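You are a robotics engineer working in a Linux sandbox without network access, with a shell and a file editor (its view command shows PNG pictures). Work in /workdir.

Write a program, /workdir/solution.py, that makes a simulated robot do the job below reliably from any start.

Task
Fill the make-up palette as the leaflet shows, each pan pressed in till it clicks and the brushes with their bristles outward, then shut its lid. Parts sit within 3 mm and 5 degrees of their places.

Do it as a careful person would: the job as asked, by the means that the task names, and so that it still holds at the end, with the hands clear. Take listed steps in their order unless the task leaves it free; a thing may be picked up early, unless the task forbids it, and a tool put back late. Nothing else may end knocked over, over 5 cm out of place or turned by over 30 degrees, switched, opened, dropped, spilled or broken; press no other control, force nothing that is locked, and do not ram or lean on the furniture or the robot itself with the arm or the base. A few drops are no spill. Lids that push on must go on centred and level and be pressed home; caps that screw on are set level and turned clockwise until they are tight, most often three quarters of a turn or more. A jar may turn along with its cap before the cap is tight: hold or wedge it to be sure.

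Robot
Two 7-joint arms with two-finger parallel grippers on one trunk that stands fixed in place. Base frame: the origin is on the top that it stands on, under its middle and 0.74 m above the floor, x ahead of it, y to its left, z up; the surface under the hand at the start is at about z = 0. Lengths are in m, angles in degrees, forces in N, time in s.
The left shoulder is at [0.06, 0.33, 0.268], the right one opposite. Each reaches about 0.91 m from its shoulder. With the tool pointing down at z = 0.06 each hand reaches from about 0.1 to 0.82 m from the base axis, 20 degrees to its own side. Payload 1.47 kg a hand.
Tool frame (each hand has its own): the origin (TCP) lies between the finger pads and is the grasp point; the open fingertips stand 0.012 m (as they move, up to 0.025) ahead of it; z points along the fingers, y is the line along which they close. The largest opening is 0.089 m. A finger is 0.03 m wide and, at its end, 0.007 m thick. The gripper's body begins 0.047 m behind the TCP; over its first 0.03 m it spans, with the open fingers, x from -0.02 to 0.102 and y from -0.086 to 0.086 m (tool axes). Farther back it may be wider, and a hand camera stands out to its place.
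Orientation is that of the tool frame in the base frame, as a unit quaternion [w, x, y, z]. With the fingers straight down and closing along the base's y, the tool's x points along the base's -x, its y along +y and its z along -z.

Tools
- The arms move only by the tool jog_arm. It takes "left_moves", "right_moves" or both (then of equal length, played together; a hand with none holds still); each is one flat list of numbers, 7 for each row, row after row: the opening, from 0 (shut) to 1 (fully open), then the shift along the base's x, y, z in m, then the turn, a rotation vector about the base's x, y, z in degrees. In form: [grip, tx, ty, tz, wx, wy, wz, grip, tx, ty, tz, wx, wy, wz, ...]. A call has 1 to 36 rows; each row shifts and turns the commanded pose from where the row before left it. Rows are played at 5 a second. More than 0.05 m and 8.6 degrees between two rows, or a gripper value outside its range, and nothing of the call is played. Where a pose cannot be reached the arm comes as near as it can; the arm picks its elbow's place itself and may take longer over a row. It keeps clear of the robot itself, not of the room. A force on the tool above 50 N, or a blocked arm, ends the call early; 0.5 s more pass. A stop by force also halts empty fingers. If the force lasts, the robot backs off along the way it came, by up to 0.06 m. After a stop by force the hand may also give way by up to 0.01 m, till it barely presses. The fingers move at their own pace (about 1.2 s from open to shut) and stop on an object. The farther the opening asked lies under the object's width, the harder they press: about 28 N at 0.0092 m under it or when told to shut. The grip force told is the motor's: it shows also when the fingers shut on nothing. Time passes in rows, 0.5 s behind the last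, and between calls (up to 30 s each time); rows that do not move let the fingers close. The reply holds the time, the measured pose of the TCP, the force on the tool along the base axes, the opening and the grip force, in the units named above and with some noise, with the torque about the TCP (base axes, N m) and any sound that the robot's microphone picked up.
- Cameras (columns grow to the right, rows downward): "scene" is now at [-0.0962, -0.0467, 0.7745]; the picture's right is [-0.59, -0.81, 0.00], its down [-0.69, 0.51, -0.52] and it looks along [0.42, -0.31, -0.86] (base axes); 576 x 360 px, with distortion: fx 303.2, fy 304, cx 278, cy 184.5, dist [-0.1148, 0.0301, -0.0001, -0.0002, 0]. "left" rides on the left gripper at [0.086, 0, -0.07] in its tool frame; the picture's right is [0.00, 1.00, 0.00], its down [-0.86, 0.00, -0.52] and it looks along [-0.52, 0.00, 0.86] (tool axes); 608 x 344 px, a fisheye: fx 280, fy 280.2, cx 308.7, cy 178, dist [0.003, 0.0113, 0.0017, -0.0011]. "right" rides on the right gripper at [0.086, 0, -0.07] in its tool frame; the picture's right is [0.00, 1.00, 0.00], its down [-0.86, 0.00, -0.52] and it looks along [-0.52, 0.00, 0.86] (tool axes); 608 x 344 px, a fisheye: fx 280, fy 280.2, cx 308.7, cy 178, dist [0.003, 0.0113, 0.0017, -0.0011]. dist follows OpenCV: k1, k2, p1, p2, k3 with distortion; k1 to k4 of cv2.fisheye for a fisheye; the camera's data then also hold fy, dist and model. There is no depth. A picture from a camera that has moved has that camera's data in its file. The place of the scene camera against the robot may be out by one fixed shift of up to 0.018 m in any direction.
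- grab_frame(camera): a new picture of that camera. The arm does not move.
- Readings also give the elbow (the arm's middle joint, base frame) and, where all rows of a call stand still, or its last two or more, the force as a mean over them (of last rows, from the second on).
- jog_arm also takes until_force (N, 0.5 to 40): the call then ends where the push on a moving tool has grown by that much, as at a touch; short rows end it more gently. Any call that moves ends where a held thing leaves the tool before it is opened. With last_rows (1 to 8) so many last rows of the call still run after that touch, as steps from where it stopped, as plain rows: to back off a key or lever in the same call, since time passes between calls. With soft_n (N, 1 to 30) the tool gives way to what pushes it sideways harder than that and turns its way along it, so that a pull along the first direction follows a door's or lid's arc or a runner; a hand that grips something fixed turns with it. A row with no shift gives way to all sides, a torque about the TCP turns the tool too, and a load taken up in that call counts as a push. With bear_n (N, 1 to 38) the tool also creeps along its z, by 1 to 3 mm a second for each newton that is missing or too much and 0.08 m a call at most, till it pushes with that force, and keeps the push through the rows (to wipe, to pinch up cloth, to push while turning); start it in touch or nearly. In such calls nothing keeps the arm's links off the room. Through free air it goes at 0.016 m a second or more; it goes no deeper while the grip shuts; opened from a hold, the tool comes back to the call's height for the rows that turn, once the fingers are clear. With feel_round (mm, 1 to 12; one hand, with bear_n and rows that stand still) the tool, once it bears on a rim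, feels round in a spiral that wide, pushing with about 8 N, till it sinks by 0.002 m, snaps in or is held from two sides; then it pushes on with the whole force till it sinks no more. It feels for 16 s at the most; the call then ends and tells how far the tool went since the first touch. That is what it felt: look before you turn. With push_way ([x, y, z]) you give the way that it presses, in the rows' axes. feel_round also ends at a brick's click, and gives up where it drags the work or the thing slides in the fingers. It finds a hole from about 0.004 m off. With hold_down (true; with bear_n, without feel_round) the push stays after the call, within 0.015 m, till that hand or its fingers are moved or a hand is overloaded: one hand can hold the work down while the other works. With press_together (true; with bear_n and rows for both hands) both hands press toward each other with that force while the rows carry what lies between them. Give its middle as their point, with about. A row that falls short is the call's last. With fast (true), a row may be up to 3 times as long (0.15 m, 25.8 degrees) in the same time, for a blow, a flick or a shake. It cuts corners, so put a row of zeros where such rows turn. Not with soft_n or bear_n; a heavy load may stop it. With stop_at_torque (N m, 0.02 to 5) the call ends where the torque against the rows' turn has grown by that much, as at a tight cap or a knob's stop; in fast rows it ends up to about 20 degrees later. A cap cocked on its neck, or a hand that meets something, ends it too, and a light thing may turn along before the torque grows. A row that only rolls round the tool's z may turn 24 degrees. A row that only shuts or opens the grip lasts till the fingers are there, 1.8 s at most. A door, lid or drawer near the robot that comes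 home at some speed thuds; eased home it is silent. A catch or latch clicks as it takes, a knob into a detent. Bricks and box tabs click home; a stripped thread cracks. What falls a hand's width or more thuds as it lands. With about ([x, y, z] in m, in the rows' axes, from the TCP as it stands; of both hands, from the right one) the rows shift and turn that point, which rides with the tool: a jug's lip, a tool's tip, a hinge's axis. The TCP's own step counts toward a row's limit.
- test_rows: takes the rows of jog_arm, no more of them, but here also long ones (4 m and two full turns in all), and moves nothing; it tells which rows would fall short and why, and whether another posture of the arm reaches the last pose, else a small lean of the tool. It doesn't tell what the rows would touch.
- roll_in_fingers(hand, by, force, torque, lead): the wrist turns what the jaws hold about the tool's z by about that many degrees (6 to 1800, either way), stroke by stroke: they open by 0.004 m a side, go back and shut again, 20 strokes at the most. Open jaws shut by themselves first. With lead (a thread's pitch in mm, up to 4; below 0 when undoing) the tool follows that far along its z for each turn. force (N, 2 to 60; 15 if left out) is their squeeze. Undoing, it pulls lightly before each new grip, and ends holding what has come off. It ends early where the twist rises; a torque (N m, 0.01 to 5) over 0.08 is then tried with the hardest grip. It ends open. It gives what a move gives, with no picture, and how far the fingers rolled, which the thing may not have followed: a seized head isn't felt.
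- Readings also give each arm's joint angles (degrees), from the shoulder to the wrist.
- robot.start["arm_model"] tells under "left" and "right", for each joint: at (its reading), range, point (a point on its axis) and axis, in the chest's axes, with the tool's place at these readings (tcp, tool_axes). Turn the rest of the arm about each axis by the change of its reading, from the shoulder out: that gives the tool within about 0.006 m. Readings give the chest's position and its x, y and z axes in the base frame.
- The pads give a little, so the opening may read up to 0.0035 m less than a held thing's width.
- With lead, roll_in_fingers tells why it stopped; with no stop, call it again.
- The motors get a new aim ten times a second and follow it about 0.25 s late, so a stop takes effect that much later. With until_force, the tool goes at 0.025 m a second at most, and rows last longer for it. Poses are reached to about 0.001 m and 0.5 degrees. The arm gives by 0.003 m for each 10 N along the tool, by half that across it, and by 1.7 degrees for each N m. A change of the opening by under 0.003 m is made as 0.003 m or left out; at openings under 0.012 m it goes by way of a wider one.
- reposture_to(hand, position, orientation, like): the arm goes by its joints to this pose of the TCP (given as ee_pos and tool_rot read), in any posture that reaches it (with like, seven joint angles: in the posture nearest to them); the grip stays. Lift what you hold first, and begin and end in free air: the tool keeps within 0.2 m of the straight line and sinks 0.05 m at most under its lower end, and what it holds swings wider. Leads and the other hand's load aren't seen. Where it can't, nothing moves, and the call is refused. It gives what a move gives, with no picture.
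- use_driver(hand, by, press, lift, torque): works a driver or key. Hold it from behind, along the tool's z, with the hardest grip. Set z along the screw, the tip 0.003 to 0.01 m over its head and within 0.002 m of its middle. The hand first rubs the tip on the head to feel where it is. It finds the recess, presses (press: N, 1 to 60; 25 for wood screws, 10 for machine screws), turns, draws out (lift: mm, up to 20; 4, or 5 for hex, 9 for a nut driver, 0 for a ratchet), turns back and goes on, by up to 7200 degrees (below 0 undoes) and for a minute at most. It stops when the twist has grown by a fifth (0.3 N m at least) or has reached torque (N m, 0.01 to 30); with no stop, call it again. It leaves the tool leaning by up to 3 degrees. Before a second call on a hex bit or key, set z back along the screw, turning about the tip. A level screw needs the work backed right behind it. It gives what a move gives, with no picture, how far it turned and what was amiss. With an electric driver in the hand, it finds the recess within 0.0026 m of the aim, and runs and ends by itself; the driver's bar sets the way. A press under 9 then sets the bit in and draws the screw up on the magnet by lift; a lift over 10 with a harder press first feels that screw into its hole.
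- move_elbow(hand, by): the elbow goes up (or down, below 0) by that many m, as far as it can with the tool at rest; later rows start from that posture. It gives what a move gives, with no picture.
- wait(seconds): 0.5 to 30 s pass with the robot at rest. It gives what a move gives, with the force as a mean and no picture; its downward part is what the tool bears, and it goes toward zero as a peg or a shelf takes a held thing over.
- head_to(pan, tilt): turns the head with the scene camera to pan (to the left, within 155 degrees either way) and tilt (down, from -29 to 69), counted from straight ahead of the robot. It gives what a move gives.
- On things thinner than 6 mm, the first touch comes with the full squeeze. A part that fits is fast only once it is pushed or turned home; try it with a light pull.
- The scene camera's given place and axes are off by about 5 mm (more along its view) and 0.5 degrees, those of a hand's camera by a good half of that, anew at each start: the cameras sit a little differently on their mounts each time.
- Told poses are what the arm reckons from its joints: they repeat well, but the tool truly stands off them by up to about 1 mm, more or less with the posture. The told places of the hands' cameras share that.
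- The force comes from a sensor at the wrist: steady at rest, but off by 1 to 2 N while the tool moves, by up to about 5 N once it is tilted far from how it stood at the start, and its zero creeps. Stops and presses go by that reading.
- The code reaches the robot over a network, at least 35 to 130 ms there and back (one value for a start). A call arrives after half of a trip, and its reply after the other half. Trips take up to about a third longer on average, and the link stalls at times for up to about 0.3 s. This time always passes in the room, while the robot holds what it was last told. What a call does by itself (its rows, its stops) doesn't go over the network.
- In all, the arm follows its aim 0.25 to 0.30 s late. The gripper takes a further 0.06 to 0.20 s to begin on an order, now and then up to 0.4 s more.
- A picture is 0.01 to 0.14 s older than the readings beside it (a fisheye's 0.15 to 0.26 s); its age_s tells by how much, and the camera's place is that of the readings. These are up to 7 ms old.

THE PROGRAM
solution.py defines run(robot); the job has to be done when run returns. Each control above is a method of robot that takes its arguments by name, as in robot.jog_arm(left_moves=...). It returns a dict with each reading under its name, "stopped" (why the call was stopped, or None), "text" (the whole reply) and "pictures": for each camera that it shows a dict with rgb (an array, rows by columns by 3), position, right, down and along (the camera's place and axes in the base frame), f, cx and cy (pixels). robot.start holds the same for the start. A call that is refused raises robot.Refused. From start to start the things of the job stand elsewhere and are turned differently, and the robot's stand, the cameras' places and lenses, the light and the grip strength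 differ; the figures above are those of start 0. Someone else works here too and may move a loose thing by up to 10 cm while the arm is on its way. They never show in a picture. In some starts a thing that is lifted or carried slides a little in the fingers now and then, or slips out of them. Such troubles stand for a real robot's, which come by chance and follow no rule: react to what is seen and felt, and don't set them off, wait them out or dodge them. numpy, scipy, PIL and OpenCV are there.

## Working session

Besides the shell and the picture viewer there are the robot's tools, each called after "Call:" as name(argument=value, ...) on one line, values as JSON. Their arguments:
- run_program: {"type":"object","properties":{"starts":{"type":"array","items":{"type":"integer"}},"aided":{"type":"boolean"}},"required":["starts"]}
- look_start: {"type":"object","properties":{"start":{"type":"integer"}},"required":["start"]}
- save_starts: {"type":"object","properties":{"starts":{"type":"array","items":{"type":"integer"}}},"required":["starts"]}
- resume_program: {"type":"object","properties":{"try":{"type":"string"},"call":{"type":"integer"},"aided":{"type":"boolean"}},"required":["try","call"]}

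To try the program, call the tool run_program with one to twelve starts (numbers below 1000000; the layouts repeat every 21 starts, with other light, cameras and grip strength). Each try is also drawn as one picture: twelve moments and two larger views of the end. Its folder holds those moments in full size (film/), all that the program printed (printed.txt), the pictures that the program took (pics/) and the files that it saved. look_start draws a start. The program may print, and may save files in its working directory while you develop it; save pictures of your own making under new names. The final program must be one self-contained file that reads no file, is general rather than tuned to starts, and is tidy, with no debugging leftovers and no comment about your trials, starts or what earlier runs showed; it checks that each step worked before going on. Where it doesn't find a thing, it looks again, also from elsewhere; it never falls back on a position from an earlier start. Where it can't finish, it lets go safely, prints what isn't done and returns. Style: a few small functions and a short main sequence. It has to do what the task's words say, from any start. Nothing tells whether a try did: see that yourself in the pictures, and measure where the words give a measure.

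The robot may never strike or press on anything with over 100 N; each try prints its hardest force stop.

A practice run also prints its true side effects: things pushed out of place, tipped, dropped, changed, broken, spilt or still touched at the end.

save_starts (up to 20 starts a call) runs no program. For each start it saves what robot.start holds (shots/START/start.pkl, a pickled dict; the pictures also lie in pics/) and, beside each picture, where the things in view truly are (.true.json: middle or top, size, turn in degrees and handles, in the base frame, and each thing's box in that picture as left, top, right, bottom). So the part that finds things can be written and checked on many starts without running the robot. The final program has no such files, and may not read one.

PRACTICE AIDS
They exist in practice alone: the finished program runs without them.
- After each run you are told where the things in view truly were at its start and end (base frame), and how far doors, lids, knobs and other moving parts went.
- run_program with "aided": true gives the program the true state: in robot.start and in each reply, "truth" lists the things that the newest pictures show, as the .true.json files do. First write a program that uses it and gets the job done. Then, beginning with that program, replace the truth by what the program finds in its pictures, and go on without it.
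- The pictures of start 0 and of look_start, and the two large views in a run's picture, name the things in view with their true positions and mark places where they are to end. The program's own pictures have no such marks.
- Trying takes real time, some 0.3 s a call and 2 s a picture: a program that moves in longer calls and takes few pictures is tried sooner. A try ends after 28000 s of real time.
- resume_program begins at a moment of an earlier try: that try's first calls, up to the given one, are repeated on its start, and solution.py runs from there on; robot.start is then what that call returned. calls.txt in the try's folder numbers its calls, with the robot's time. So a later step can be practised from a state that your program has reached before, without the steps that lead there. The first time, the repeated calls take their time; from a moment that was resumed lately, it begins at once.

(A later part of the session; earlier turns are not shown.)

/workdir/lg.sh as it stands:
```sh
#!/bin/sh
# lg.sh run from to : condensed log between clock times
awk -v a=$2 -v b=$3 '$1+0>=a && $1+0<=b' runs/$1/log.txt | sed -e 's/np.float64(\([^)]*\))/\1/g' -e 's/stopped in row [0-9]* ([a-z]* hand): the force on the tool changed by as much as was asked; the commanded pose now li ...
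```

```bash
cd /workdir && cat src/h_job.py; cat dev.py; cat build.sh
```

```text
# ---------------------------------------------------------------- looking about

def aim(arms, hands, target, distance, yaws, leans):
    """The hand that gets there best and its view of a point from that far; None where no hand does."""
    for lean in np.radians(leans):
        ways = []
        for hand, yaw in itertools.product(hands, yaws):
            R = tool_axes(yaw, lean)
            p = target - R @ (CAMERA_AT + distance * np.array([-.35, 0, .94]))
            way = arms.world.reach(hand, [(p, R)], hand_spheres(arms.width(hand)) + (0, 0, 0, .02))
            ways += [(*way, hand)] if way and way[0] < 5 else []
        if ways:
            _, posture, hand = min(ways, key=lambda way: way[0])
            try:
                arms.go(hand, posture)
                return hand, arms.look(hand)
            except Failed as problem:
                print(problem)
    return None


def look_around(arms, hands, target, distance):
    """Hands and their views of a point from four sides of the palette, one after the other."""
    for turn, farther in zip(QUARTER_TURNS[[1, 3, 0, 2]], (0, 0, .04, .04)):
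        yaws = arms.world.palette.yaw + turn + np.radians([0, 25, -25])
        if seen := aim(arms, hands, target * (1, 1, 0), distance + farther, yaws, (0, 15, 30)):
            yield seen


def lookouts(world):
    """Points of the table to look down on, from the wall leftward."""
    return [np.array([x, world.wall + y, 0]) for x, y in
            ((.1, .17), (.42, .17), (.27, .42), (.08, .52), (.44, .6), (.1, .8), (.3, .95))]


def look_from_head(arms, directions):
    views = []
    for pan, tilt in directions:
        arms.note(arms.robot.head_to(pan=pan, tilt=tilt))
        views.append(arms.look('scene'))
    arms.world.wall, arms.world.far_wall = .025 - find_wall(views, -Y, 2), find_wall(views, X, 2) - .035
    return views


def clear_the_view(arms):
    """Raise and park both arms, and learn from the head camera where they must not go."""
    world = arms.world
    look_from_head(arms, ((0, 69), (-50, 62)))
    world.set_heights(np.where(np.indices(GRID_SHAPE[:2])[0] * GRID_STEP + GRID_CORNER[0] < .32, .12, .27))
    for hand in HANDS:
        arms.travel(hand, world.posture[hand] + np.radians([0, 0, 0, 18, 0, 18, 0]))
        arms.park(hand)
    views = look_from_head(arms, ((35, 62), (-45, 62), (0, 69)))
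    world.set_heights(np.maximum(find_heights(views), .12))
    return views


def survey(arms):
    """Find the wall, the surroundings, the palette and the parts, and calibrate the hands' cameras on the palette."""
    world, overall = arms.world, clear_the_view(arms)
    seen = [aim(arms, [HANDS[index < 3]], point, .42, ANY_TURNS[::3], (15, 0, 30))
            or aim(arms, HANDS, point, .45, ANY_TURNS[::3], (30, 45)) for index, point in enumerate(lookouts(world))]
    views = [view for _, view in filter(None, seen)]
    world.wall = -find_wall(views, -Y, 2)
    world.palette = spot_palette(views, world.wall)
    if world.palette is None:
        raise Failed('the palette is not in view')
    world.set_heights(np.maximum(find_heights(overall + views), .1))
    fits = []
    for hand in HANDS:
        seen += look_around(arms, [hand], world.palette.foot, .25)
        own = [view for camera, view in filter(None, seen) if camera == hand]
        if own:
            fits.append(fit_palette(own, world.palette, calibrate=True))
            arms.mount[hand] = own[0].mount
    views = [view for _, view in filter(None, seen)]
    palette = max(fits, key=lambda fit: fit[1])[0]
    world.palette = max(palette, replace(palette, yaw=palette.yaw + np.pi), key=lambda p: hinge_signs(views, p))
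    world.wall = -find_wall(views, -Y, 3)
    world.parts = name_parts([spot for view in views for spot in spot_parts(view, world)])
    world.set_heights(find_heights(overall + views))


def track_palette(world, views, unsure=.001, needed=.35):
    """Note where views show the palette near its last place; tells whether they do, and whether they partly do."""
    palette, worst, overall = fit_palette(views, world.palette, world.fitted, unsure)
    near = np.linalg.norm((palette.foot - world.palette.foot)[:2]) < 4 * unsure
    if near and worst > needed:
        world.move_palette(palette)
    return near and worst > needed, near and overall > needed


def refind_palette(arms):
    """Find the palette anew, wherever near its last place it may be."""
    world, views = arms.world, []
    for _, view in look_around(arms, HANDS, world.palette.foot, .3):
        views.append(view)
        if len(views) < 2:
            continue
        if not track_palette(world, views, .003, .55)[0] and (rough := spot_palette(views, world.wall)):
            rough.yaw = world.palette.yaw + wrap(rough.yaw - world.palette.yaw, np.pi)
            world.move_palette(fit_palette(views, rough)[0])
        if track_palette(world, views, .002, .55)[0]:
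            world.palette_lost, world.palette_fresh = False, True
            return
    raise Failed('the palette is not to be seen')


def search(arms, name):
    """Look for a part from all sides of where it was last, then of points ever farther off."""
    world, lines = arms.world, []
    for point in (world.last_seen, *sorted(lookouts(world), key=lambda point: np.linalg.norm(point - world.last_seen))):
        views = [view for _, view in look_around(arms, HANDS, point, .27)]
        if views and not track_palette(world, views)[0]:
            refind_palette(arms)
        lines += [line for view in views for line in sightlines(view, name, point)]
        if part := locate(world, name, lines):
            DEBUG('note found', name, part.shape, 'stray' * int(part.stray), 'flipped' * int(part.flipped), ERR(part))
            world.parts[name] = part
            world.set_heights(world.heights)
            return part
    raise Failed(f'{name} is nowhere to be seen')


def sight(arms, hand, expected):
    """A part as the hand's camera sees it, where it should lie before it."""
    part = spot_near(arms.look(hand), expected)
    if part is None:
        arms.world.lose(expected)
        raise Failed(f'{expected.name} is not where it was')
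    arms.world.parts[part.name] = part
    return part


# ---------------------------------------------------------------- handling the parts

def hover(arms, hand, pose, part):
    """Come down to just above a pose at a part, and note the way up."""
    arms.retreat[hand] = approach(pose)[-2::-1]
    arms.glide(hand, arms.retreat[hand][:1], touched(part))


def grasp(arms, take, down, carry):
    """Go down through poses, shut the fingers on a part, lift it and carry it."""
    world, hand, part = arms.world, take.hand, take.part
    opening, skip, onward = arms.opening[hand], [part.name, 'palette'], [down[-2], *carry]
    arms.check_way(hand, down + onward, skip)
    arms.retreat[hand] = down[-2::-1]
    arms.glide(hand, down, skip, until_force=6)
    world.lose(part)
    if arms.pose(hand)[0][2] < down[-1][0][2] + .003:
        arms.jog(hand, opening=0)
    if not part.size[1] - .004 < arms.width(hand) < opening - .003:
        world.shunned.append(take.posture)
        arms.jog(hand, opening=opening)
        raise Failed(f'the fingers did not get hold of {part.name}')
    p, R = arms.pose(hand)
    arms.held, arms.retreat[hand] = Held(take, (part.foot - p) @ R * (1, 0, 1), part.spheres(p, R), carry[::-1]), []
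    arms.glide(hand, onward, skip)


def pick(arms, plan):
    """Take a part and carry it to above where it goes."""
    take, planned = plan.take, plan.take.part
    arms.go(take.hand, take.posture, span(planned, take.turn) + PLAY)
    part = planned if planned.stray or planned.flipped else sight(arms, take.hand, planned)
    if np.linalg.norm(part.foot - planned.foot) > .008 or abs(part.yaw - planned.yaw) > .15:
        raise Failed(f'{part.name} lies otherwise than was planned for')
    grasp(arms, replace(take, part=part), approach(grip_pose(part, take.turn, take.lean)), plan.carry)


def held_pose(arms, there, grip):
    """The TCP's pose that brings the held part there."""
    R = tool_axes(there.yaw + grip.turn, grip.lean)
    return there.foot - R @ arms.held.foot, R


def let_go(arms):
    hand, arms.held = arms.held.take.hand, None
    arms.jog(hand, opening=arms.width(hand) + PLAY)


def set_down(arms, put):
    """Set the held part down below the hand, and see where it lies; one that lay amiss needs a look from all sides."""
    pose = held_pose(arms, put.part, put)
    hover(arms, put.hand, pose, put.part)
    arms.touch(put.hand, pose, 4)
    let_go(arms)
    arms.world.lose(put.part)
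    arms.back_off(put.hand)
    if not (put.part.stray or put.part.flipped):
        sight(arms, put.hand, put.part)


def lower_in(arms, put):
    """Lower the held part into its well; where it lands on the rim, circle it under a light push till it sinks."""
    world, hand, name = arms.world, put.hand, put.part.name
    for radius in (.003, .0045):
        hover(arms, hand, held_pose(arms, place_of(name, world.palette), put), put.part)
        if not any(track_palette(world, [arms.look(hand)])) and not world.palette_fresh:
            break
        p, R = held_pose(arms, place_of(name, world.palette), put)
        height = arms.touch(hand, (p, R), 4)
        DEBUG('touch', name, round(height * 1e3, 1))
        if .0022 < height < .01:
            lows = np.linspace(height - .002, max(height - .0045, 0), 13)
            circle = [(p + radius * way + low * Z, R) for way, low in zip(CIRCLE[::3], lows)]
            arms.jog(hand, [*circle, (p + lows[-1] * Z, R)])
            height = arms.pose(hand)[0][2] - p[2]
            DEBUG('note rub %.1f' % (height * 1e3), arms.reading[hand + '_force'][2])
        if -.003 < height < .0022:
            world.palette_fresh = False
            return let_go(arms)
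        arms.back_off(hand)
    world.palette_lost = True
    world.shunned.append(put.posture)
    raise Failed(f'{name} does not meet its well')


def press_home(arms, put, sounds):
    """Shut the fingers over a part in its well and press it till it clicks; a brush only has to lie low."""
    world, hand, place = arms.world, put.hand, place_of(put.part.name, arms.world.palette)
    brush, (p, R) = place.shape == 'brush', press_pose(place, put.turn, put.lean)
    arms.jog(hand, [(grip_pose(place, put.turn, put.lean)[0] + .018 * Z, R)])
    arms.jog(hand, opening=0)
    for force in (5,) if brush else (24, 34):
        height = arms.touch(hand, (p, R), force)
        DEBUG('press', place.name, round(height * 1e3, 1), arms.sounds - sounds)
        if arms.sounds > sounds or height > .003:
            break
    if arms.sounds > sounds or -.003 < height < (.0016 if brush else .0004 - .001 * abs(put.lean)):
        world.fitted.append(place.name)
        world.move_palette(world.palette)
    arms.back_off(hand, opening=.03)
    world.palette_lost = not track_palette(world, [arms.look(hand)])[0]
    if place.name not in world.fitted:
        raise Failed(f'{place.name} does not go home')


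def insert(arms, plan):
    sounds = arms.sounds
    pick(arms, plan)
    lower_in(arms, plan.put)
    arms.world.lose(plan.put.part)
    press_home(arms, plan.put, sounds)


def in_own_well(part, palette):
    offset = part.foot - place_of(part.name, palette).foot
    squarely = part.shape == 'round' or part.shape == 'square' and abs(wrap(part.yaw - palette.yaw, np.pi / 2)) < .1
    return squarely and not part.flipped and np.linalg.norm(offset[:2]) < .004 and offset[2] < .005


def press_stray(arms, name):
    """Press a pan home that has come to lie in its own well."""
    put = plan_pressing(arms.world, name)
    if put:
        arms.go(put.hand, put.posture, span(put.part, put.turn) + PLAY)
        track_palette(arms.world, [arms.look(put.hand)])
        hover(arms, put.hand, grip_pose(place_of(name, arms.world.palette), put.turn, put.lean), put.part)
        press_home(arms, put, arms.sounds)


def turn_over(arms, take):
    """Turn a pan over where it lies: take it leaning one way, set it down leaning the other, and once more."""
    arms.go(take.hand, take.posture, span(take.part, take.turn) + PLAY)
    for grip, arc, end in tippings(take.part, take.turn):
        grasp(arms, take, [arc[0], grip], arc)
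        arms.retreat[take.hand] = arc[::-1]
        DEBUG('note tip %.1f' % (1e3 * arms.touch(take.hand, end, 4)))
        let_go(arms)
        arms.back_off(take.hand)
    arms.jog(take.hand, approach(grip)[:1])


def move_aside(arms, plan):
    DEBUG('note aside', plan.take.part.name, plan.take.hand, round(np.degrees(plan.take.lean)), round(plan.cost, 1), plan.put.part.foot.round(2))
    pick(arms, plan)
    set_down(arms, plan.put)


def drag(arms, plan):
    """Slide a thing over the table under the shut fingertips."""
    hand, posture, (p, R), thing, shift = plan
    DEBUG('note drag', thing.name, hand, shift.round(3), R[:, 2].round(2))
    arms.go(hand, posture, 0)
    hover(arms, hand, (p, R), thing)
    p = p + arms.touch(hand, (p, R), 3) * Z
    arms.world.lose(replace(thing, foot=thing.foot + shift))
    arms.retreat[hand] = approach((p + shift, R))[3:1:-1]
    arms.jog(hand, [(p - .003 * Z, R), (p + shift - .003 * Z, R)], step=.003)


def shift_palette(arms):
    """Draw the palette a little away from the arm's base that keeps the hands from a well."""
    world, palette = arms.world, arms.world.palette
    shift = .03 * unit(min((palette.foot - base for base in BASE.values()), key=np.linalg.norm))
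    world.palette_shifted = True
    if plan := plan_dragging(world, palette, shift):
        world.palette_lost = True
        drag(arms, plan)
        world.move_palette(replace(palette, foot=palette.foot + shift))


def recover(arms):
    """After a mishap: come clear, put back what is still held, and find the palette if it has moved."""
    for hand in HANDS:
        arms.back_off(hand)
    if arms.held:
        arms.retrace(arms.held.take.hand, arms.held.way_back)
        set_down(arms, arms.held.take)
    if arms.world.palette_lost:
        refind_palette(arms)


# ---------------------------------------------------------------- the lid

def turn_lid(arms, end):
    """Pinch a side wall of the lid and turn it to an angle, in two goes if need be."""
    world, start = arms.world, arms.world.lid
    refind_palette(arms)
    hows = itertools.product((-1, 1), np.radians([40, 28, 55]), HALF_TURNS)
    way = best_way(world, [(0, pinch_poses(world.palette, start, end, *how), how) for how in hows], .02, ['lid'])
    if way is None:
        if abs(end - start) < .6:
            raise Failed('no hand gets at the lid')
        turn_lid(arms, (start + end) / 2)
        return turn_lid(arms, end)
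    hand, posture, how = way
    arms.go(hand, posture, .02)
    DEBUG('lid', hand, how, start, end)
    before, *arc, _ = pinch_poses(world.palette, start, end, *how)
    arms.retreat[hand], world.palette_lost = [before], True
    if arms.glide(hand, [before, arc[0]], ['lid'], until_force=4)['stopped']:
        world.shunned.append(posture)
        raise Failed('the fingers met the lid too early')
    arms.jog(hand, opening=0)
    if arms.width(hand) > .001:
        arms.jog(hand, arc[1:])
        world.lid = float(np.linspace(start, end, len(arc))[arms.nearest(hand, arc)])
        arms.retreat[hand] = pinch_poses(world.palette, start, world.lid, *how)[-1:]
    held = arms.width(hand) > .001
    DEBUG('lid held', held, arms.width(hand), arms.reading['stopped'], arms.reading[hand + '_force'])
    arms.jog(hand, opening=.02)
    if not held or world.lid != end:
        world.shunned.append(posture)
        raise Failed('the fingers lost the lid')
    return recover(arms)


def shut_lid(arms):
    """Raise the lid upright, push it over and press it till it clicks."""
    world = arms.world
    if world.lid > 1.7:
        turn_lid(arms, np.pi / 2)
    hows = itertools.product((0, -.07, .07), QUARTER_TURNS, np.radians([0, 20, 40]))
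    options = [(5 * abs(how[0]) + 1.5 * how[2], push_poses(world.palette, world.lid, *how), how) for how in hows]
    way = best_way(world, options, 0, ['lid', *world.fitted])
    if way is None:
        raise Failed('no hand gets behind the lid')
    hand, posture, how = way
    arms.go(hand, posture, 0)
    poses, sounds = push_poses(world.palette, world.lid, *how), arms.sounds
    p, R = poses[-1]
    reply = arms.glide(hand, poses, ['lid', *world.fitted])
    arms.retreat[hand] = [(p + .06 * Z, R)]
    DEBUG('push', hand, how, reply.get('heard'), reply['stopped'], reply[hand + '_force'])
    reply = arms.jog(hand, [(p - .03 * Z, R)], step=.003, until_force=15)
    tip = arms.pose(hand)[0] + fingertip(0) * R[:, 2]
    DEBUG('shut', reply.get('heard'), reply[hand + '_force'], tip.round(4))
    arms.back_off(hand, opening=.03)
    if arms.sounds == sounds:
        raise Failed('the lid did not click')
    world.lid = 0


# ---------------------------------------------------------------- the job

def make_way(arms, part):
    """Where no hand can go on with a part: shift the palette, set the part aside, raise the lid off it, or drag it."""
    world = arms.world
    put = plan_pressing(world.with_lid(LID_OPEN), part.name)
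    if (put is None or put.cost > 3.5) and not world.palette_shifted:
        return shift_palette(arms)
    for plan_for, do in ((plan_aside, move_aside), (plan_freeing, drag)):
        for angle in dict.fromkeys((world.lid, *np.radians([88, 70]), LID_OPEN)):
            if plan := plan_for(world.with_lid(angle), part):
                return do(arms, plan) if angle == world.lid else turn_lid(arms, angle)
    world.shunned = []
    raise Failed(f'no hand gets at {part.name}')


def fit_step(arms, name):
    """Do the next thing that brings a part nearer to its place."""
    world = arms.world
    if name not in world.parts and in_own_well(search(arms, name), world.palette):
        return press_stray(arms, name)
    part = world.parts[name]
    plan = None if part.stray else (plan_turning if part.flipped else plan_fitting)(world.with_lid(LID_OPEN), part)
    DEBUG('plan', name, plan and (('turn', plan.hand) if part.flipped else (plan.take.hand, round(np.degrees(plan.take.lean)), round(np.degrees(plan.put.turn)))), plan and round(plan.cost, 1))
    if not plan:
        return make_way(arms, part)
    if world.lid != LID_OPEN:
        return turn_lid(arms, LID_OPEN)
    return (turn_over if part.flipped else insert)(arms, plan)


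def persist(arms, step, done, tries):
    """Repeat a step until something is done, and recover from each mishap; tells whether it is done."""
    arms.world.shunned = []
    for _ in range(tries):
        try:
            recover(arms)
            if done():
                break
            step()
        except Failed as problem:
            print(problem)
    return bool(done())


def withdraw(arms):
    for hand in HANDS:
        arms.park(hand)


def run(robot):
    world = World()
    arms = Arms(robot, world)
    if persist(arms, lambda: survey(arms), lambda: world.parts, 3):
        for name in [*LEAFLET] * 2:
            persist(arms, lambda: fit_step(arms, name), lambda: name in world.fitted, 16)
    missing = [name for name in LEAFLET if name not in world.fitted]
    shut = not missing and persist(arms, lambda: shut_lid(arms), lambda: world.lid == 0, 4)
    world.palette_lost = False
    persist(arms, lambda: withdraw(arms), lambda: all(arms.parked(hand) for hand in HANDS), 3)
    print('The palette is filled and shut.' if shut else f'Not done: {", ".join([*missing, "shutting the lid"])}.')


# ---- development wrapper: logs only
import pickle, time, traceback, builtins
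STATE = {'arms': None, 'n': 0, 'truth': {}}
def DEBUG(*a):
    arms = STATE['arms']
    with open('log.txt', 'a') as f: builtins.print('%6.1f' % (arms.reading['clock'] if arms else 0), *a, file=f)
def print(*a):
    DEBUG('PRINT', *a); STATE.setdefault('prints', []).append(' '.join(map(str, a)))
    P = STATE['prints']
    if len(P) > STATE.get('max', 14) or STATE['arms'].reading['clock'] > 1900 or sum('nowhere' in p or 'no hand gets' in p for p in P) > 1: raise RuntimeError('dev abort')
def _extra(r):
    return {k: v for k, v in r.items() if not k.startswith(('left_', 'right_', 'chest', 'head', 'text', 'truth', 'pictures', 'clock', 'right joints', 'left joints', 'arm_model')) and v is not None and 'so far' not in k}
def _deg(q): return np.round(np.degrees(q)).astype(int).tolist()
def _things(T):
    out = {}
    for t in T or []:
        n = t['name']
        if 'size' not in t: continue
        yaw = np.radians(t.get('yaw', 0)); foot = np.array([*t['centre'][:2], t['foot_top_z'][0]]); k = n.split()[0]
        if n == 'make-up palette': out['palette'] = Thing('palette', 'palette', foot, yaw)
        elif n.endswith('eye brush'): out[k + ' brush'] = Thing(k + ' brush', 'brush', foot, yaw)
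        elif k in LEAFLET and n.endswith(' pan'): out[k] = Thing(k, LEAFLET[k][0], foot, yaw)
    return out
def ERR(thing):
    t = STATE['truth'].get(thing.name)
    if t is None: return 'no truth'
    period = {'square': np.pi / 2, 'round': 1e-6}.get(thing.shape, 2 * np.pi)
    return 'err %s %.1f' % (np.round((thing.foot - t.foot) * 1e3, 1), np.degrees(wrap(thing.yaw - t.yaw, period)))
_init = Arms.__init__
def _new_init(self, robot, world):
    _init(self, _Robot(robot), world); STATE['arms'] = self
class _Robot:
    def __init__(self, robot): self.r = robot
    def __getattr__(self, name):
        f = getattr(self.r, name)
        if name in ('Refused', 'start'): return f
        def g(**k):
            try:
                r = f(**k)
                if name == 'grab_frame': STATE['frame'] = r
                return r
            except self.r.Refused as e:
                STATE['refusal'] = str(e); DEBUG('REFUSED', name, str(e)[:300]); raise
        return g
Arms.__init__ = _new_init
_look0 = Arms.look
def _look(self, camera):
    v = _look0(self, camera); r = STATE['frame']; STATE['n'] += 1
    STATE['truth'] = _things(r.get('truth')); STATE.setdefault('all', {}).update(STATE['truth'])
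    who = traceback.extract_stack(limit=2)[0].name
    w = self.world
    pickle.dump((v.picture, {k: x for k, x in self.reading.items() if k not in ('pictures', 'truth', 'arm_model')}, r.get('truth'),
                 dict(mount=self.mount[camera], wall=w.wall, lid=w.lid, fitted=list(w.fitted), palette=w.palette and (w.palette.foot, w.palette.yaw),
                      screens=v.screens, parts={n: (t.foot, t.yaw) for n, t in w.parts.items()})), open('p%03d_%s_%s.pkl' % (STATE['n'], who, camera), 'wb'))
    DEBUG('look', STATE['n'], who, camera)
    return v
Arms.look = _look
_hop = Arms.hop
def _new_hop(self, hand, q):
    t0 = self.reading['clock']; res = 'exc'; pose = tool_pose(hand, q)
    try:
        res = _hop(self, hand, q); return res
    except Failed as e:
        res = str(e); raise
    finally:
        q1 = self.world.posture[hand]
        if abs(q1 - q).max() > .2: DEBUG('  strayed to', _deg(q1), STATE.pop('refusal', ''))
        DEBUG('  hop', hand, _deg(q), np.round(pose[0], 3), 'dev', int(abs(np.degrees(q1 - q)).max()), 'T %.1f' % (self.reading['clock'] - t0), res, 'w', self.width(hand), _extra(self.reading) or '')
Arms.hop = _new_hop
_jog = Arms.jog
def _new_jog(self, hand, poses=(), opening=None, *a, **k):
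    r = _jog(self, hand, poses, opening, *a, **k)
    DEBUG('  jog', hand, len(poses), opening and round(opening, 4), k, 'p', r[hand + '_ee_pos'], 'off', np.round((self.pose(hand)[0] - poses[-1][0]) * 1e3, 1) if len(poses) else '', 'F', r[hand + '_force'], 'w', r[hand + '_width'], _extra(r) or '')
    return r
Arms.jog = _new_jog
def _traced(name, after=None):
    f = globals().get(name)
    if f is None: return
    def g(*a, **k):
        r = f(*a, **k)
        if after: after(r, *a, **k)
        return r
    globals()[name] = g
def _after_survey(r, arms):
    w = arms.world; STATE['truth'] = STATE.get('all', {})
    DEBUG('survey wall', round(w.wall, 3), 'palette', ERR(w.palette), 'parts', len(w.parts), {n: ERR(p) for n, p in w.parts.items()}, 'mount', {h: np.round(m, 4).tolist() for h, m in arms.mount.items()})
    pickle.dump((w.heights, w.wall), open('heights.pkl', 'wb'))
_traced('survey', _after_survey)
_traced('sight', lambda r, *a, **k: DEBUG('sight', r.name, np.round(r.foot, 4), ERR(r)))
_traced('fit_palette', lambda r, *a, **k: DEBUG('palette', np.round(r[0].foot, 4), round(np.degrees(r[0].yaw), 2), ERR(r[0]), 'all %.2f' % r[2], 'share %.2f' % r[1]))
_traced('locate', lambda r, *a, **k: r and DEBUG('stray', np.round(r.foot, 4), ERR(r), [t for t in STATE['frame'].get('truth') or [] if t['name'].startswith(r.name.split()[0] + ' ')][:1]))
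_run = run
def run(robot):
    t0 = time.time()
    try:
        _run(robot)
    except Exception:
        DEBUG(traceback.format_exc()); builtins.print(traceback.format_exc()[-300:])
    P = STATE.get('prints', ['']); builtins.print(len(P) - 1, 'mishaps;', P[-1][:200])
    import resource
    builtins.print('real', round(time.time() - t0), 'cpu', round(time.process_time()), 'MB', resource.getrusage(0).ru_maxrss // 1024, 'clock', STATE['arms'].reading['clock'], 'pics', STATE['n'])
#!/bin/sh
cd /workdir; cat src/[a-z]_*.py > lib.py; cat lib.py dev.py "$@" > solution.py; python3 -c "import ast;ast.parse(open('solution.py').read())"
```

```bash
cd /workdir && cat sm.py | head -40; python3 sm.py 033_start8 -q | cut -c1-220 | tail -70
```

```text
import re,sys
# sm.py run [from to] : summary of a log; with -q only the steps with a mishap
args=[a for a in sys.argv[1:] if a!='-q']; quiet='-q' in sys.argv
a,b=(float(args[1]),float(args[2])) if len(args)>1 else (0,1e9); lines=['']
for l in open(f'runs/{args[0]}/log.txt'):
    m=re.match(r' *([\d.]+) +(\w+) (.*)',l)
    if not m or not a<=float(m[1])<=b: continue
    k,r=m[2],re.sub(r"np.float64\((.*?)\)",r"\1",m[3]); r=re.sub(r"[(),']","",r); r=re.sub(r' +',' ',r); s=None
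    e=re.search(r'err \[ ?(\S+) (\S+) (\S+?) ?\] (\S+)',r)
    if k=='plan': lines.append('%d '%float(m[1])+r.replace('right ','R').replace('left ','L').replace(' True',''))
    elif k=='sight' and e and max(abs(float(e[1])),abs(float(e[2])))>2: s='s(%s %s)'%(e[1],e[2])
    elif k=='palette' and e and (max(abs(float(e[1])),abs(float(e[2])))>2.5 or float(r.split()[-1])<.45): s='P(%s %s %s %s)'%(e[1],e[2],e[4],r.split()[-1])
    elif k=='touch': s='t'+r.split()[-1]
    elif k=='press': s='p'+'/'.join(r.split()[-2:])
    elif k=='PRINT': s='!'+r.replace('the ','').replace(' arm found no way',' noway')[:50]
    elif k=='REFUSED': s='X'
    elif k=="stray": s="T"+"".join(re.findall(r"tilt: (\d+)",r))
    elif k in('needs','lid','shut','note'): s=k+' '+re.sub(r'(\d\.\d\d)\d+',r'\1',r)[:48]
    if s and not (s=='X' and lines[-1].endswith('X')): lines[-1]+=' '+s
for l in lines:
    if not quiet or re.search(r'!|X|s\(|P\(|t\S+ t|note|p[2-9]',l): print(l[:520])
160 champagne None None note aside champagne right 0 0.5 [0.34 0.09 0. ] s(0.9 2.1)
215 champagne R0 0 0.5 t3.8 note rub 1.2 5.9 p-0.7/1
246 gilt L45 180 3.9 t1.3 p-1.6/1 P(0.8 3.7 0.1 0.92)
290 copper None None note aside copper right 65 4.5 [ 0.26 -0.35 0. ] s(2.7 0.1) s(2.6 1.1)
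332 copper L0 180 1.5 P(0.7 3.7 0.1 0.99) t1.2 p-1.0/1
399 plum None None note aside plum right -30 2.8 [0.22 0.07 0. ] s(-0.7 2.6)
459 plum L0 180 0.6 s(0.2 2.5) t0.7 p-1.0/1 P(0.4 2.6 -0.0 0.56)
495 petal R15 150 1.4 P(-0.1 2.7 0.5 0.67) t2.4 note rub 1.0 -0.8 p-1.0/1 P(0.2 1.5 0.4 0.39)
576 frost None None note aside frost right -30 2.3 [0.3 0.09 0. ]
646 frost R0 0 0.6 t4.0 note rub 1.2 4.4 p-0.5/1
683 slate L-15 180 2.0 s(0.1 2.6) t3.9 note rub 1.1 4.3 p-1.1/1
728 moss None None note aside moss right 65 4.3 [0.3 0.09 0. ] s(2.7 1.9) s(-2.1 1.7)
803 lagoon L15 0 2.6 t4.9 note rub 1.3 1.3 p-1.4/1
856 navy L45 180 4.5 s(2.9 1.8) P(1.3 3. 0.4 0.72) t3.2 note rub 1.3 7.3 p-2.0/1 P(0.4 4. 0.3 0.75)
944 pink brush None None lid left -1 0.48 0.0 2.44 1.83 lid held True 0.00 None [0.7 0.2 -0.4] lid left -1 0.48 3.14 1.83 1.52 lid held True 0.00 None [0.8 1.7 -0.3] !no hand gets at lid
1080 pink brush None None !no hand gets at lid
```

```bash
cd /workdir && python3 sm.py 033_start10 -q | cut -c1-220 | tail -90
```

```text
118 champagne R15 90 1.7 t3.5 note rub 1.0 2.7 p-1.1/1
156 gilt R0 0 0.3 t2.5 note rub 1.3 0.2 p-1.0/1
188 copper R0 180 0.5 !copper slipped out T0 note found copper square stray err [-0.9 -0.1 -1.5] 0 p-0.1/1
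265 cocoa R0 180 1.3 t3.4 note rub 1.0 3.7 p-0.6/1
305 plum R0 180 1.5 t2.9 note rub 1.2 3.0 p-0.6/1
388 petal None None note aside petal left 0 0.3 [0.24 0.09 0. ]
417 petal R0 180 1.7 lid left -1 0.48 0.0 1.22 2.44 lid held False 0.0 None [0.4 0.3 0.4] !fingers lost lid
456 petal R0 180 1.7 lid right -1 0.48 0.0 1.22 2.44 lid held False 0.0 None [0.6 -0.7 -0.6] !fingers lost lid
510 petal L0 180 1.0 lid left -1 0.48 0.0 1.22 2.44 lid held False 0.0 None [0.3 0.3 0.8] !fingers lost lid
563 petal L0 180 1.5 lid right -1 0.48 0.0 1.22 2.44 lid held False 0.0 None [0.7 -0.6 -0.5] !fingers lost lid
602 petal L0 180 1.5 lid left -1 0.48 0.0 1.22 2.44 lid held False 0.0 None [0.3 0.0 0.6] !fingers lost lid
648 petal L0 180 1.6 lid right -1 0.48 0.0 1.22 2.44 lid held False 0.0 None [0.4 -0.7 -0.6] !fingers lost lid
704 petal L0 180 1.4 lid left -1 0.48 0.0 1.22 2.44 lid held False 0.0 None [-0.4 0.2 0.2] !fingers lost lid
755 petal L0 180 1.5 lid left -1 0.48 0.0 1.22 2.44 lid held False 0.0 None [-0.3 -0.1 0.3] !fingers lost lid
808 petal R-15 210 2.1 lid left -1 0.48 0.0 1.22 2.44 lid held False 0.0 None [-0.2 -0.2 0.8] !fingers lost lid
874 petal R-15 210 2.1 !left noway
895 petal R15 150 1.8 !right noway
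918 petal R-15 210 2.1 lid right -1 0.48 0.0 1.22 2.44 lid held False 0.0 None [0.4 -0.2 -0.3] !fingers lost lid
968 petal R-15 210 2.1 lid right -1 0.48 0.0 1.22 2.44 lid held False 0.0 None [0.2 -0.1 -0.4] !fingers lost lid
1018 petal R-15 210 2.1 lid left -1 0.48 0.0 1.22 2.44 lid held False 0.0 None [-0.6 0.4 0.8] !fingers lost lid
```

```bash
cd /workdir && ./lg.sh 033_start10 335 460 230 | grep -v "palette \[" | head -90
```

```text
 336.2 jog right 4 0.03 {} p [0.2771, -0.2009, 0.1139] off [-1.4 -0. 0. ] F [-0.2, 0.2, -0.3] w 0.0301 
 337.4 look 39 press_home right
 337.4 plan petal None None
 342.7 hop right [13, -28, 3, 76, 2, 69, 113] [ 0.47 -0.202 0.549] dev 0 T 5.3 True w 0.0301 
 344.8 hop right [0, -20, 0, 140, 0, 90, 113] [ 0.311 -0.33 0.897] dev 0 T 2.1 True w 0.0301 
 347.7 hop left [-6, -6, 0, 73, 0, 78, 74] [0.506 0.282 0.326] dev 0 T 2.9 True w 0.0301 
 350.5 hop left [-71, 8, -1, 70, 0, 62, 129] [ 0.218 -0.154 0.212] dev 0 T 2.8 True w 0.0301 
 351.7 look 40 aim left
 353.8 hop left [-70, 6, -1, 78, 0, 72, 129] [ 0.22 -0.153 0.273] dev 0 T 2.1 True w 0.0301 
 356.3 hop left [-69, 10, -1, 77, 0, 68, 40] [ 0.237 -0.162 0.243] dev 2 T 2.5 True w 0.0301 
 358.8 hop left [-67, 13, -1, 77, 0, 64, -48] [ 0.254 -0.167 0.212] dev 1 T 2.5 True w 0.0301 
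 360.0 look 41 aim left
 361.9 jog left 0 0.02 {} p [0.2541, -0.1676, 0.2118] off F [0.1, 0.1, 0.9] w 0.0199 
 364.6 hop left [-50, 17, -5, 77, -6, 68, 46] [ 0.336 -0.102 0.172] dev 0 T 2.7 True w 0.0199 
 367.2 hop left [-31, 22, -11, 77, -12, 72, 140] [ 0.396 -0.029 0.142] dev 0 T 2.6 True w 0.0199 
 367.2 lid left (-1, 0.4886921905584123, 0.0) 2.443460952792061 1.2217304763960306
 369.4 jog left 2 None {uf: 4} p [0.3828, -0.0294, 0.1084] off [-0.3 0.4 -0.8] F [0.3, -0.1, 0.6] w 0.0199 
 370.8 jog left 0 0 {} p [0.3827, -0.0295, 0.1086] off F [-0.1, -0.3, 0.5] w 0.0028 
 374.2 jog left 13 None {} p [0.2374, -0.0404, 0.1269] off [ 0.6 -0.4 0.6] F [0.5, -0.2, 0.6] w 0.0032 
 374.2 lid held True 0.0032 None [0.5, -0.2, 0.6]
 375.5 jog left 0 0.02 {} p [0.2374, -0.0403, 0.1269] off F [0.4, -0.1, 0.8] w 0.0199 
 376.3 jog left 1 None {} p [0.2103, -0.0421, 0.1497] off [-0.5 -0.3 0. ] F [0.4, -0.1, 0.9] w 0.0199 
 377.7 hop left [-55, -11, -35, 41, 48, 63, 59] [ 0.211 -0.042 0.21 ] dev 0 T 1.4 True w 0.0199 
 379.9 hop left [-71, 8, -1, 71, 0, 62, 129] [ 0.219 -0.155 0.212] dev 3 T 2.2 True w 0.0199 
 381.1 look 42 aim left
 382.5 hop left [-67, 6, -5, 87, 1, 81, 129] [ 0.218 -0.155 0.332] dev 1 T 1.4 True w 0.0199 
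 385.1 hop left [-67, 10, -3, 82, 1, 72, 40] [ 0.237 -0.166 0.272] dev 0 T 2.6 True w 0.0199 
 387.6 hop left [-67, 13, -2, 77, 0, 64, -48] [ 0.254 -0.168 0.212] dev 0 T 2.5 True w 0.0199 
 388.8 look 43 aim left
 388.8 plan petal None None
 388.8 note aside petal left 0 0.3 [0.24 0.09 0. ]
 391.4 jog left 0 0.05 {} p [0.2539, -0.1681, 0.2112] off F [0.1, -0.4, 0.9] w 0.05 
 392.4 hop left [-66, 11, -3, 84, 0, 73, -48] [ 0.254 -0.168 0.272] dev 0 T 1.0 True w 0.05 
 395.9 hop left [-62, 47, -1, 112, 1, 65, 87] [ 0.365 -0.265 0.104] dev 0 T 3.5 True w 0.05 
 397.0 look 44 sight left
 397.0 sight petal [ 0.3644 -0.2656 0. ] err [-0.6 0.4 0. ] 0.0
 401.1 jog left 5 None {uf: 6} p [0.3641, -0.2658, 0.0294] off [-0.3 -0.2 -0.1] F [0.6, 0.1, 0.8] w 0.05 
 402.9 jog left 0 0 {} p [0.3636, -0.2655, 0.0288] off F [0.4, 0.1, 0.4] w 0.0416 
 409.5 jog left 30 None {} p [0.2407, 0.0885, 0.0648] off [0.7 0.5 0.3] F [-0.3, -0.3, 0.3] w 0.0416 
 410.5 jog left 1 None {} p [0.2386, 0.0873, 0.0434] off [-1.2 -0.1 -0.4] F [0.2, -0.3, 0.7] w 0.0416 
 413.3 jog left 3 None {'step': 0.002, uf: 4} p [0.241, 0.0868, 0.0286] off [ 1.2 -0.6 6.7] F [0.7, -0.5, 1.0] w 0.0416 {'stopped': "FSTOP", 'stopped in row 11 (left hand)': "the force on the tool changed by as much as was asked; 
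 414.6 jog left 0 0.0496 {} p [0.241, 0.0868, 0.0286] off F [0.3, -0.1, 0.5] w 0.0493 
 416.1 jog left 4 None {} p [0.2397, 0.0877, 0.1042] off [-0.1 0.3 0.4] F [0.3, 0.4, 0.7] w 0.0493 
 417.3 look 45 sight left
 417.3 sight petal [0.2397 0.0876 0. ] err [-1.3 -0.4 0. ] 0.0
 417.3 plan petal ('right', 0, 180) 1.7
 419.4 hop left [-58, -29, 4, 25, 3, 54, 50] [0.239 0.087 0.164] dev 0 T 2.1 True w 0.0493 
 421.8 hop left [-65, 8, -7, 71, 1, 62, 126] [ 0.215 -0.156 0.212] dev 0 T 2.4 True w 0.0493 
 423.0 look 46 aim left
 424.6 hop left [-65, 6, -8, 88, 1, 81, 126] [ 0.215 -0.156 0.332] dev 1 T 1.6 True w 0.0493 
 427.4 hop left [-65, 9, -6, 81, 1, 72, 26] [ 0.235 -0.162 0.272] dev 0 T 2.8 True w 0.0493 
 430.2 hop left [-65, 12, -4, 75, 1, 63, -75] [ 0.252 -0.16 0.212] dev 0 T 2.8 True w 0.0493 
 431.4 look 47 aim left
 433.8 jog left 0 0.02 {} p [0.2515, -0.1607, 0.2117] off F [0.2, 0.1, 0.7] w 0.0203 
 437.1 hop left [-93, -7, 1, 43, 52, 70, 54] [ 0.204 -0.043 0.21 ] dev 8 T 3.3 True w 0.0203 
 438.3 hop left [-93, 0, 1, 41, 55, 64, 47] [ 0.204 -0.043 0.15 ] dev 8 T 1.2 True w 0.0203 
 438.3 lid left (-1, 0.4886921905584123, 0.0) 1.2217304763960306 2.443460952792061
 440.5 jog left 2 None {uf: 4} p [0.2303, -0.0407, 0.1261] off [ 0.7 0.2 -0.2] F [0.2, 0.1, 0.9] w 0.0203 
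 441.7 jog left 0 0 {} p [0.2305, -0.0406, 0.1264] off F [0.4, 0.3, 0.4] w 0.0 
 441.7 lid held False 0.0 None [0.4, 0.3, 0.4]
 442.9 jog left 0 0.02 {} p [0.2305, -0.0406, 0.1263] off F [0.5, 0.5, 0.5] w 0.0199 
 442.9 PRINT the fingers lost the lid
 443.7 jog left 1 None {} p [0.2033, -0.0433, 0.1497] off [-0.4 0.2 0. ] F [0.4, -0.5, 0.6] w 0.0199 
 446.3 hop left [-44, 10, -30, 71, 5, 62, 123] [ 0.215 -0.156 0.212] dev 0 T 2.6 True w 0.0199 
 447.5 look 48 aim left
 449.0 hop left [-44, 7, -31, 88, 4, 82, 124] [ 0.215 -0.156 0.332] dev 0 T 1.5 True w 0.0199 
 452.0 hop left [-40, 10, -33, 80, 6, 72, 10] [ 0.236 -0.158 0.271] dev 3 T 3.0 True w 0.0199 
 455.1 hop left [-35, 12, -36, 73, 8, 63, -105] [ 0.249 -0.152 0.212] dev 3 T 3.1 True w 0.0199 
 456.2 look 49 aim left
 456.2 plan petal ('right', 0, 180) 1.7
```

```bash
cd /workdir && ls runs/033_start10 | head -80; cat runs/033_start10/printed.txt | tail -20
```

```text
calls.txt
film
film.png
heights.pkl
log.txt
p001_look_from_head_scene.pkl
p002_look_from_head_scene.pkl
p003_look_from_head_scene.pkl
p004_look_from_head_scene.pkl
p005_look_from_head_scene.pkl
p006_aim_right.pkl
p007_aim_right.pkl
p008_aim_right.pkl
p009_aim_left.pkl
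p010_aim_left.pkl
p011_aim_left.pkl
p012_aim_left.pkl
p013_aim_left.pkl
p014_aim_left.pkl
p015_aim_left.pkl
p016_aim_left.pkl
p017_aim_right.pkl
p018_aim_right.pkl
p019_aim_right.pkl
p020_aim_right.pkl
p021_sight_right.pkl
p022_lower_in_right.pkl
p023_press_home_right.pkl
p024_sight_right.pkl
p025_lower_in_right.pkl
p026_press_home_right.pkl
p027_sight_right.pkl
p028_aim_right.pkl
p029_aim_right.pkl
p030_aim_right.pkl
p031_aim_right.pkl
p032_press_stray_left.pkl
p033_press_home_left.pkl
p034_sight_right.pkl
p035_lower_in_right.pkl
p036_press_home_right.pkl
p037_sight_right.pkl
p038_lower_in_right.pkl
p039_press_home_right.pkl
p040_aim_left.pkl
p041_aim_left.pkl
p042_aim_left.pkl
p043_aim_left.pkl
p044_sight_left.pkl
p045_sight_left.pkl
p046_aim_left.pkl
p047_aim_left.pkl
p048_aim_left.pkl
p049_aim_left.pkl
p050_aim_left.pkl
p051_aim_left.pkl
p052_aim_right.pkl
p053_aim_right.pkl
p054_aim_right.pkl
p055_aim_right.pkl
p056_aim_right.pkl
p057_aim_right.pkl
p058_aim_right.pkl
p059_aim_right.pkl
p060_aim_right.pkl
p061_aim_right.pkl
p062_aim_right.pkl
p063_aim_right.pkl
p064_aim_left.pkl
p065_aim_left.pkl
p066_aim_left.pkl
p067_aim_left.pkl
p068_aim_right.pkl
p069_aim_right.pkl
p070_aim_right.pkl
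p071_aim_right.pkl
p072_aim_right.pkl
p073_aim_right.pkl
p074_aim_right.pkl
p075_aim_right.pkl
'] > 1900 or sum('nowhere' in p or 'no hand gets' in p for p in P) > 1: raise RuntimeError('dev abort')
                                                                                                                                            ^^^^^^^^^^^^^^^^^^^^^^^^^^^^^^^
RuntimeError: dev abort

14 mishaps; the fingers lost the lid
real 1520 cpu 125 MB 486 clock 1051.2 pics 95
```

```bash
cd /workdir && ./lg.sh 033_start10 335 460 230 | grep "palette \[" | head -40
```

```text
 337.4 palette [ 2.362e-01 -1.607e-01 -2.000e-04] 274.05 err [-0.8 0.3 -0.2] 0.0 all 0.68 share 0.46
 360.0 palette [ 2.364e-01 -1.613e-01 -1.000e-04] 273.99 err [-0.6 -0.3 -0.1] -0.0 all 0.80 share 0.79
 360.0 palette [ 2.364e-01 -1.613e-01 -1.000e-04] 273.99 err [-0.6 -0.3 -0.1] -0.0 all 0.80 share 0.79
 388.8 palette [ 2.328e-01 -1.620e-01 1.000e-04] 275.78 err [-1.2 -0. 0.1] -0.2 all 0.81 share 0.79
 388.8 palette [ 2.328e-01 -1.620e-01 1.000e-04] 275.79 err [-1.2 -0. 0.1] -0.2 all 0.81 share 0.79
 431.4 palette [ 2.329e-01 -1.621e-01 1.000e-04] 275.72 err [-1.1 -0.1 0.1] -0.3 all 0.80 share 0.75
 431.4 palette [ 2.329e-01 -1.621e-01 1.000e-04] 275.72 err [-1.1 -0.1 0.1] -0.3 all 0.80 share 0.75
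 456.2 palette [ 0.2332 -0.1621 0. ] 275.75 err [-0.8 -0.1 0. ] -0.3 all 0.82 share 0.82
 456.2 palette [ 0.2332 -0.1621 0. ] 275.75 err [-0.8 -0.1 0. ] -0.2 all 0.82 share 0.82
```

```bash
cd /workdir && cat dump.py; python3 dump.py /tmp/d.png 2 1 runs/033_start10/p040* runs/033_start10/p041* runs/033_start10/p042* runs/033_start10/p043*
```

```text
import sys,pickle,cv2,numpy as np
# dump.py out cols scale pkl...
out,cols,sc=sys.argv[1],int(sys.argv[2]),float(sys.argv[3]); ims=[]
for f in sys.argv[4:]:
    im=np.ascontiguousarray(pickle.load(open(f,'rb'))[0]['rgb'][...,::-1]); im=cv2.copyMakeBorder(im,0,360-im.shape[0],0,608-im.shape[1],0)
    im=cv2.resize(im,None,fx=sc,fy=sc,interpolation=cv2.INTER_CUBIC if sc>1 else cv2.INTER_AREA)
    cv2.putText(im,f[5:-4],(4,14),0,.5,(0,255,255),1); ims.append(im)
while len(ims)%cols: ims.append(np.zeros_like(ims[0]))
cv2.imwrite(out,np.vstack([np.hstack(ims[k:k+cols]) for k in range(0,len(ims),cols)]))
```

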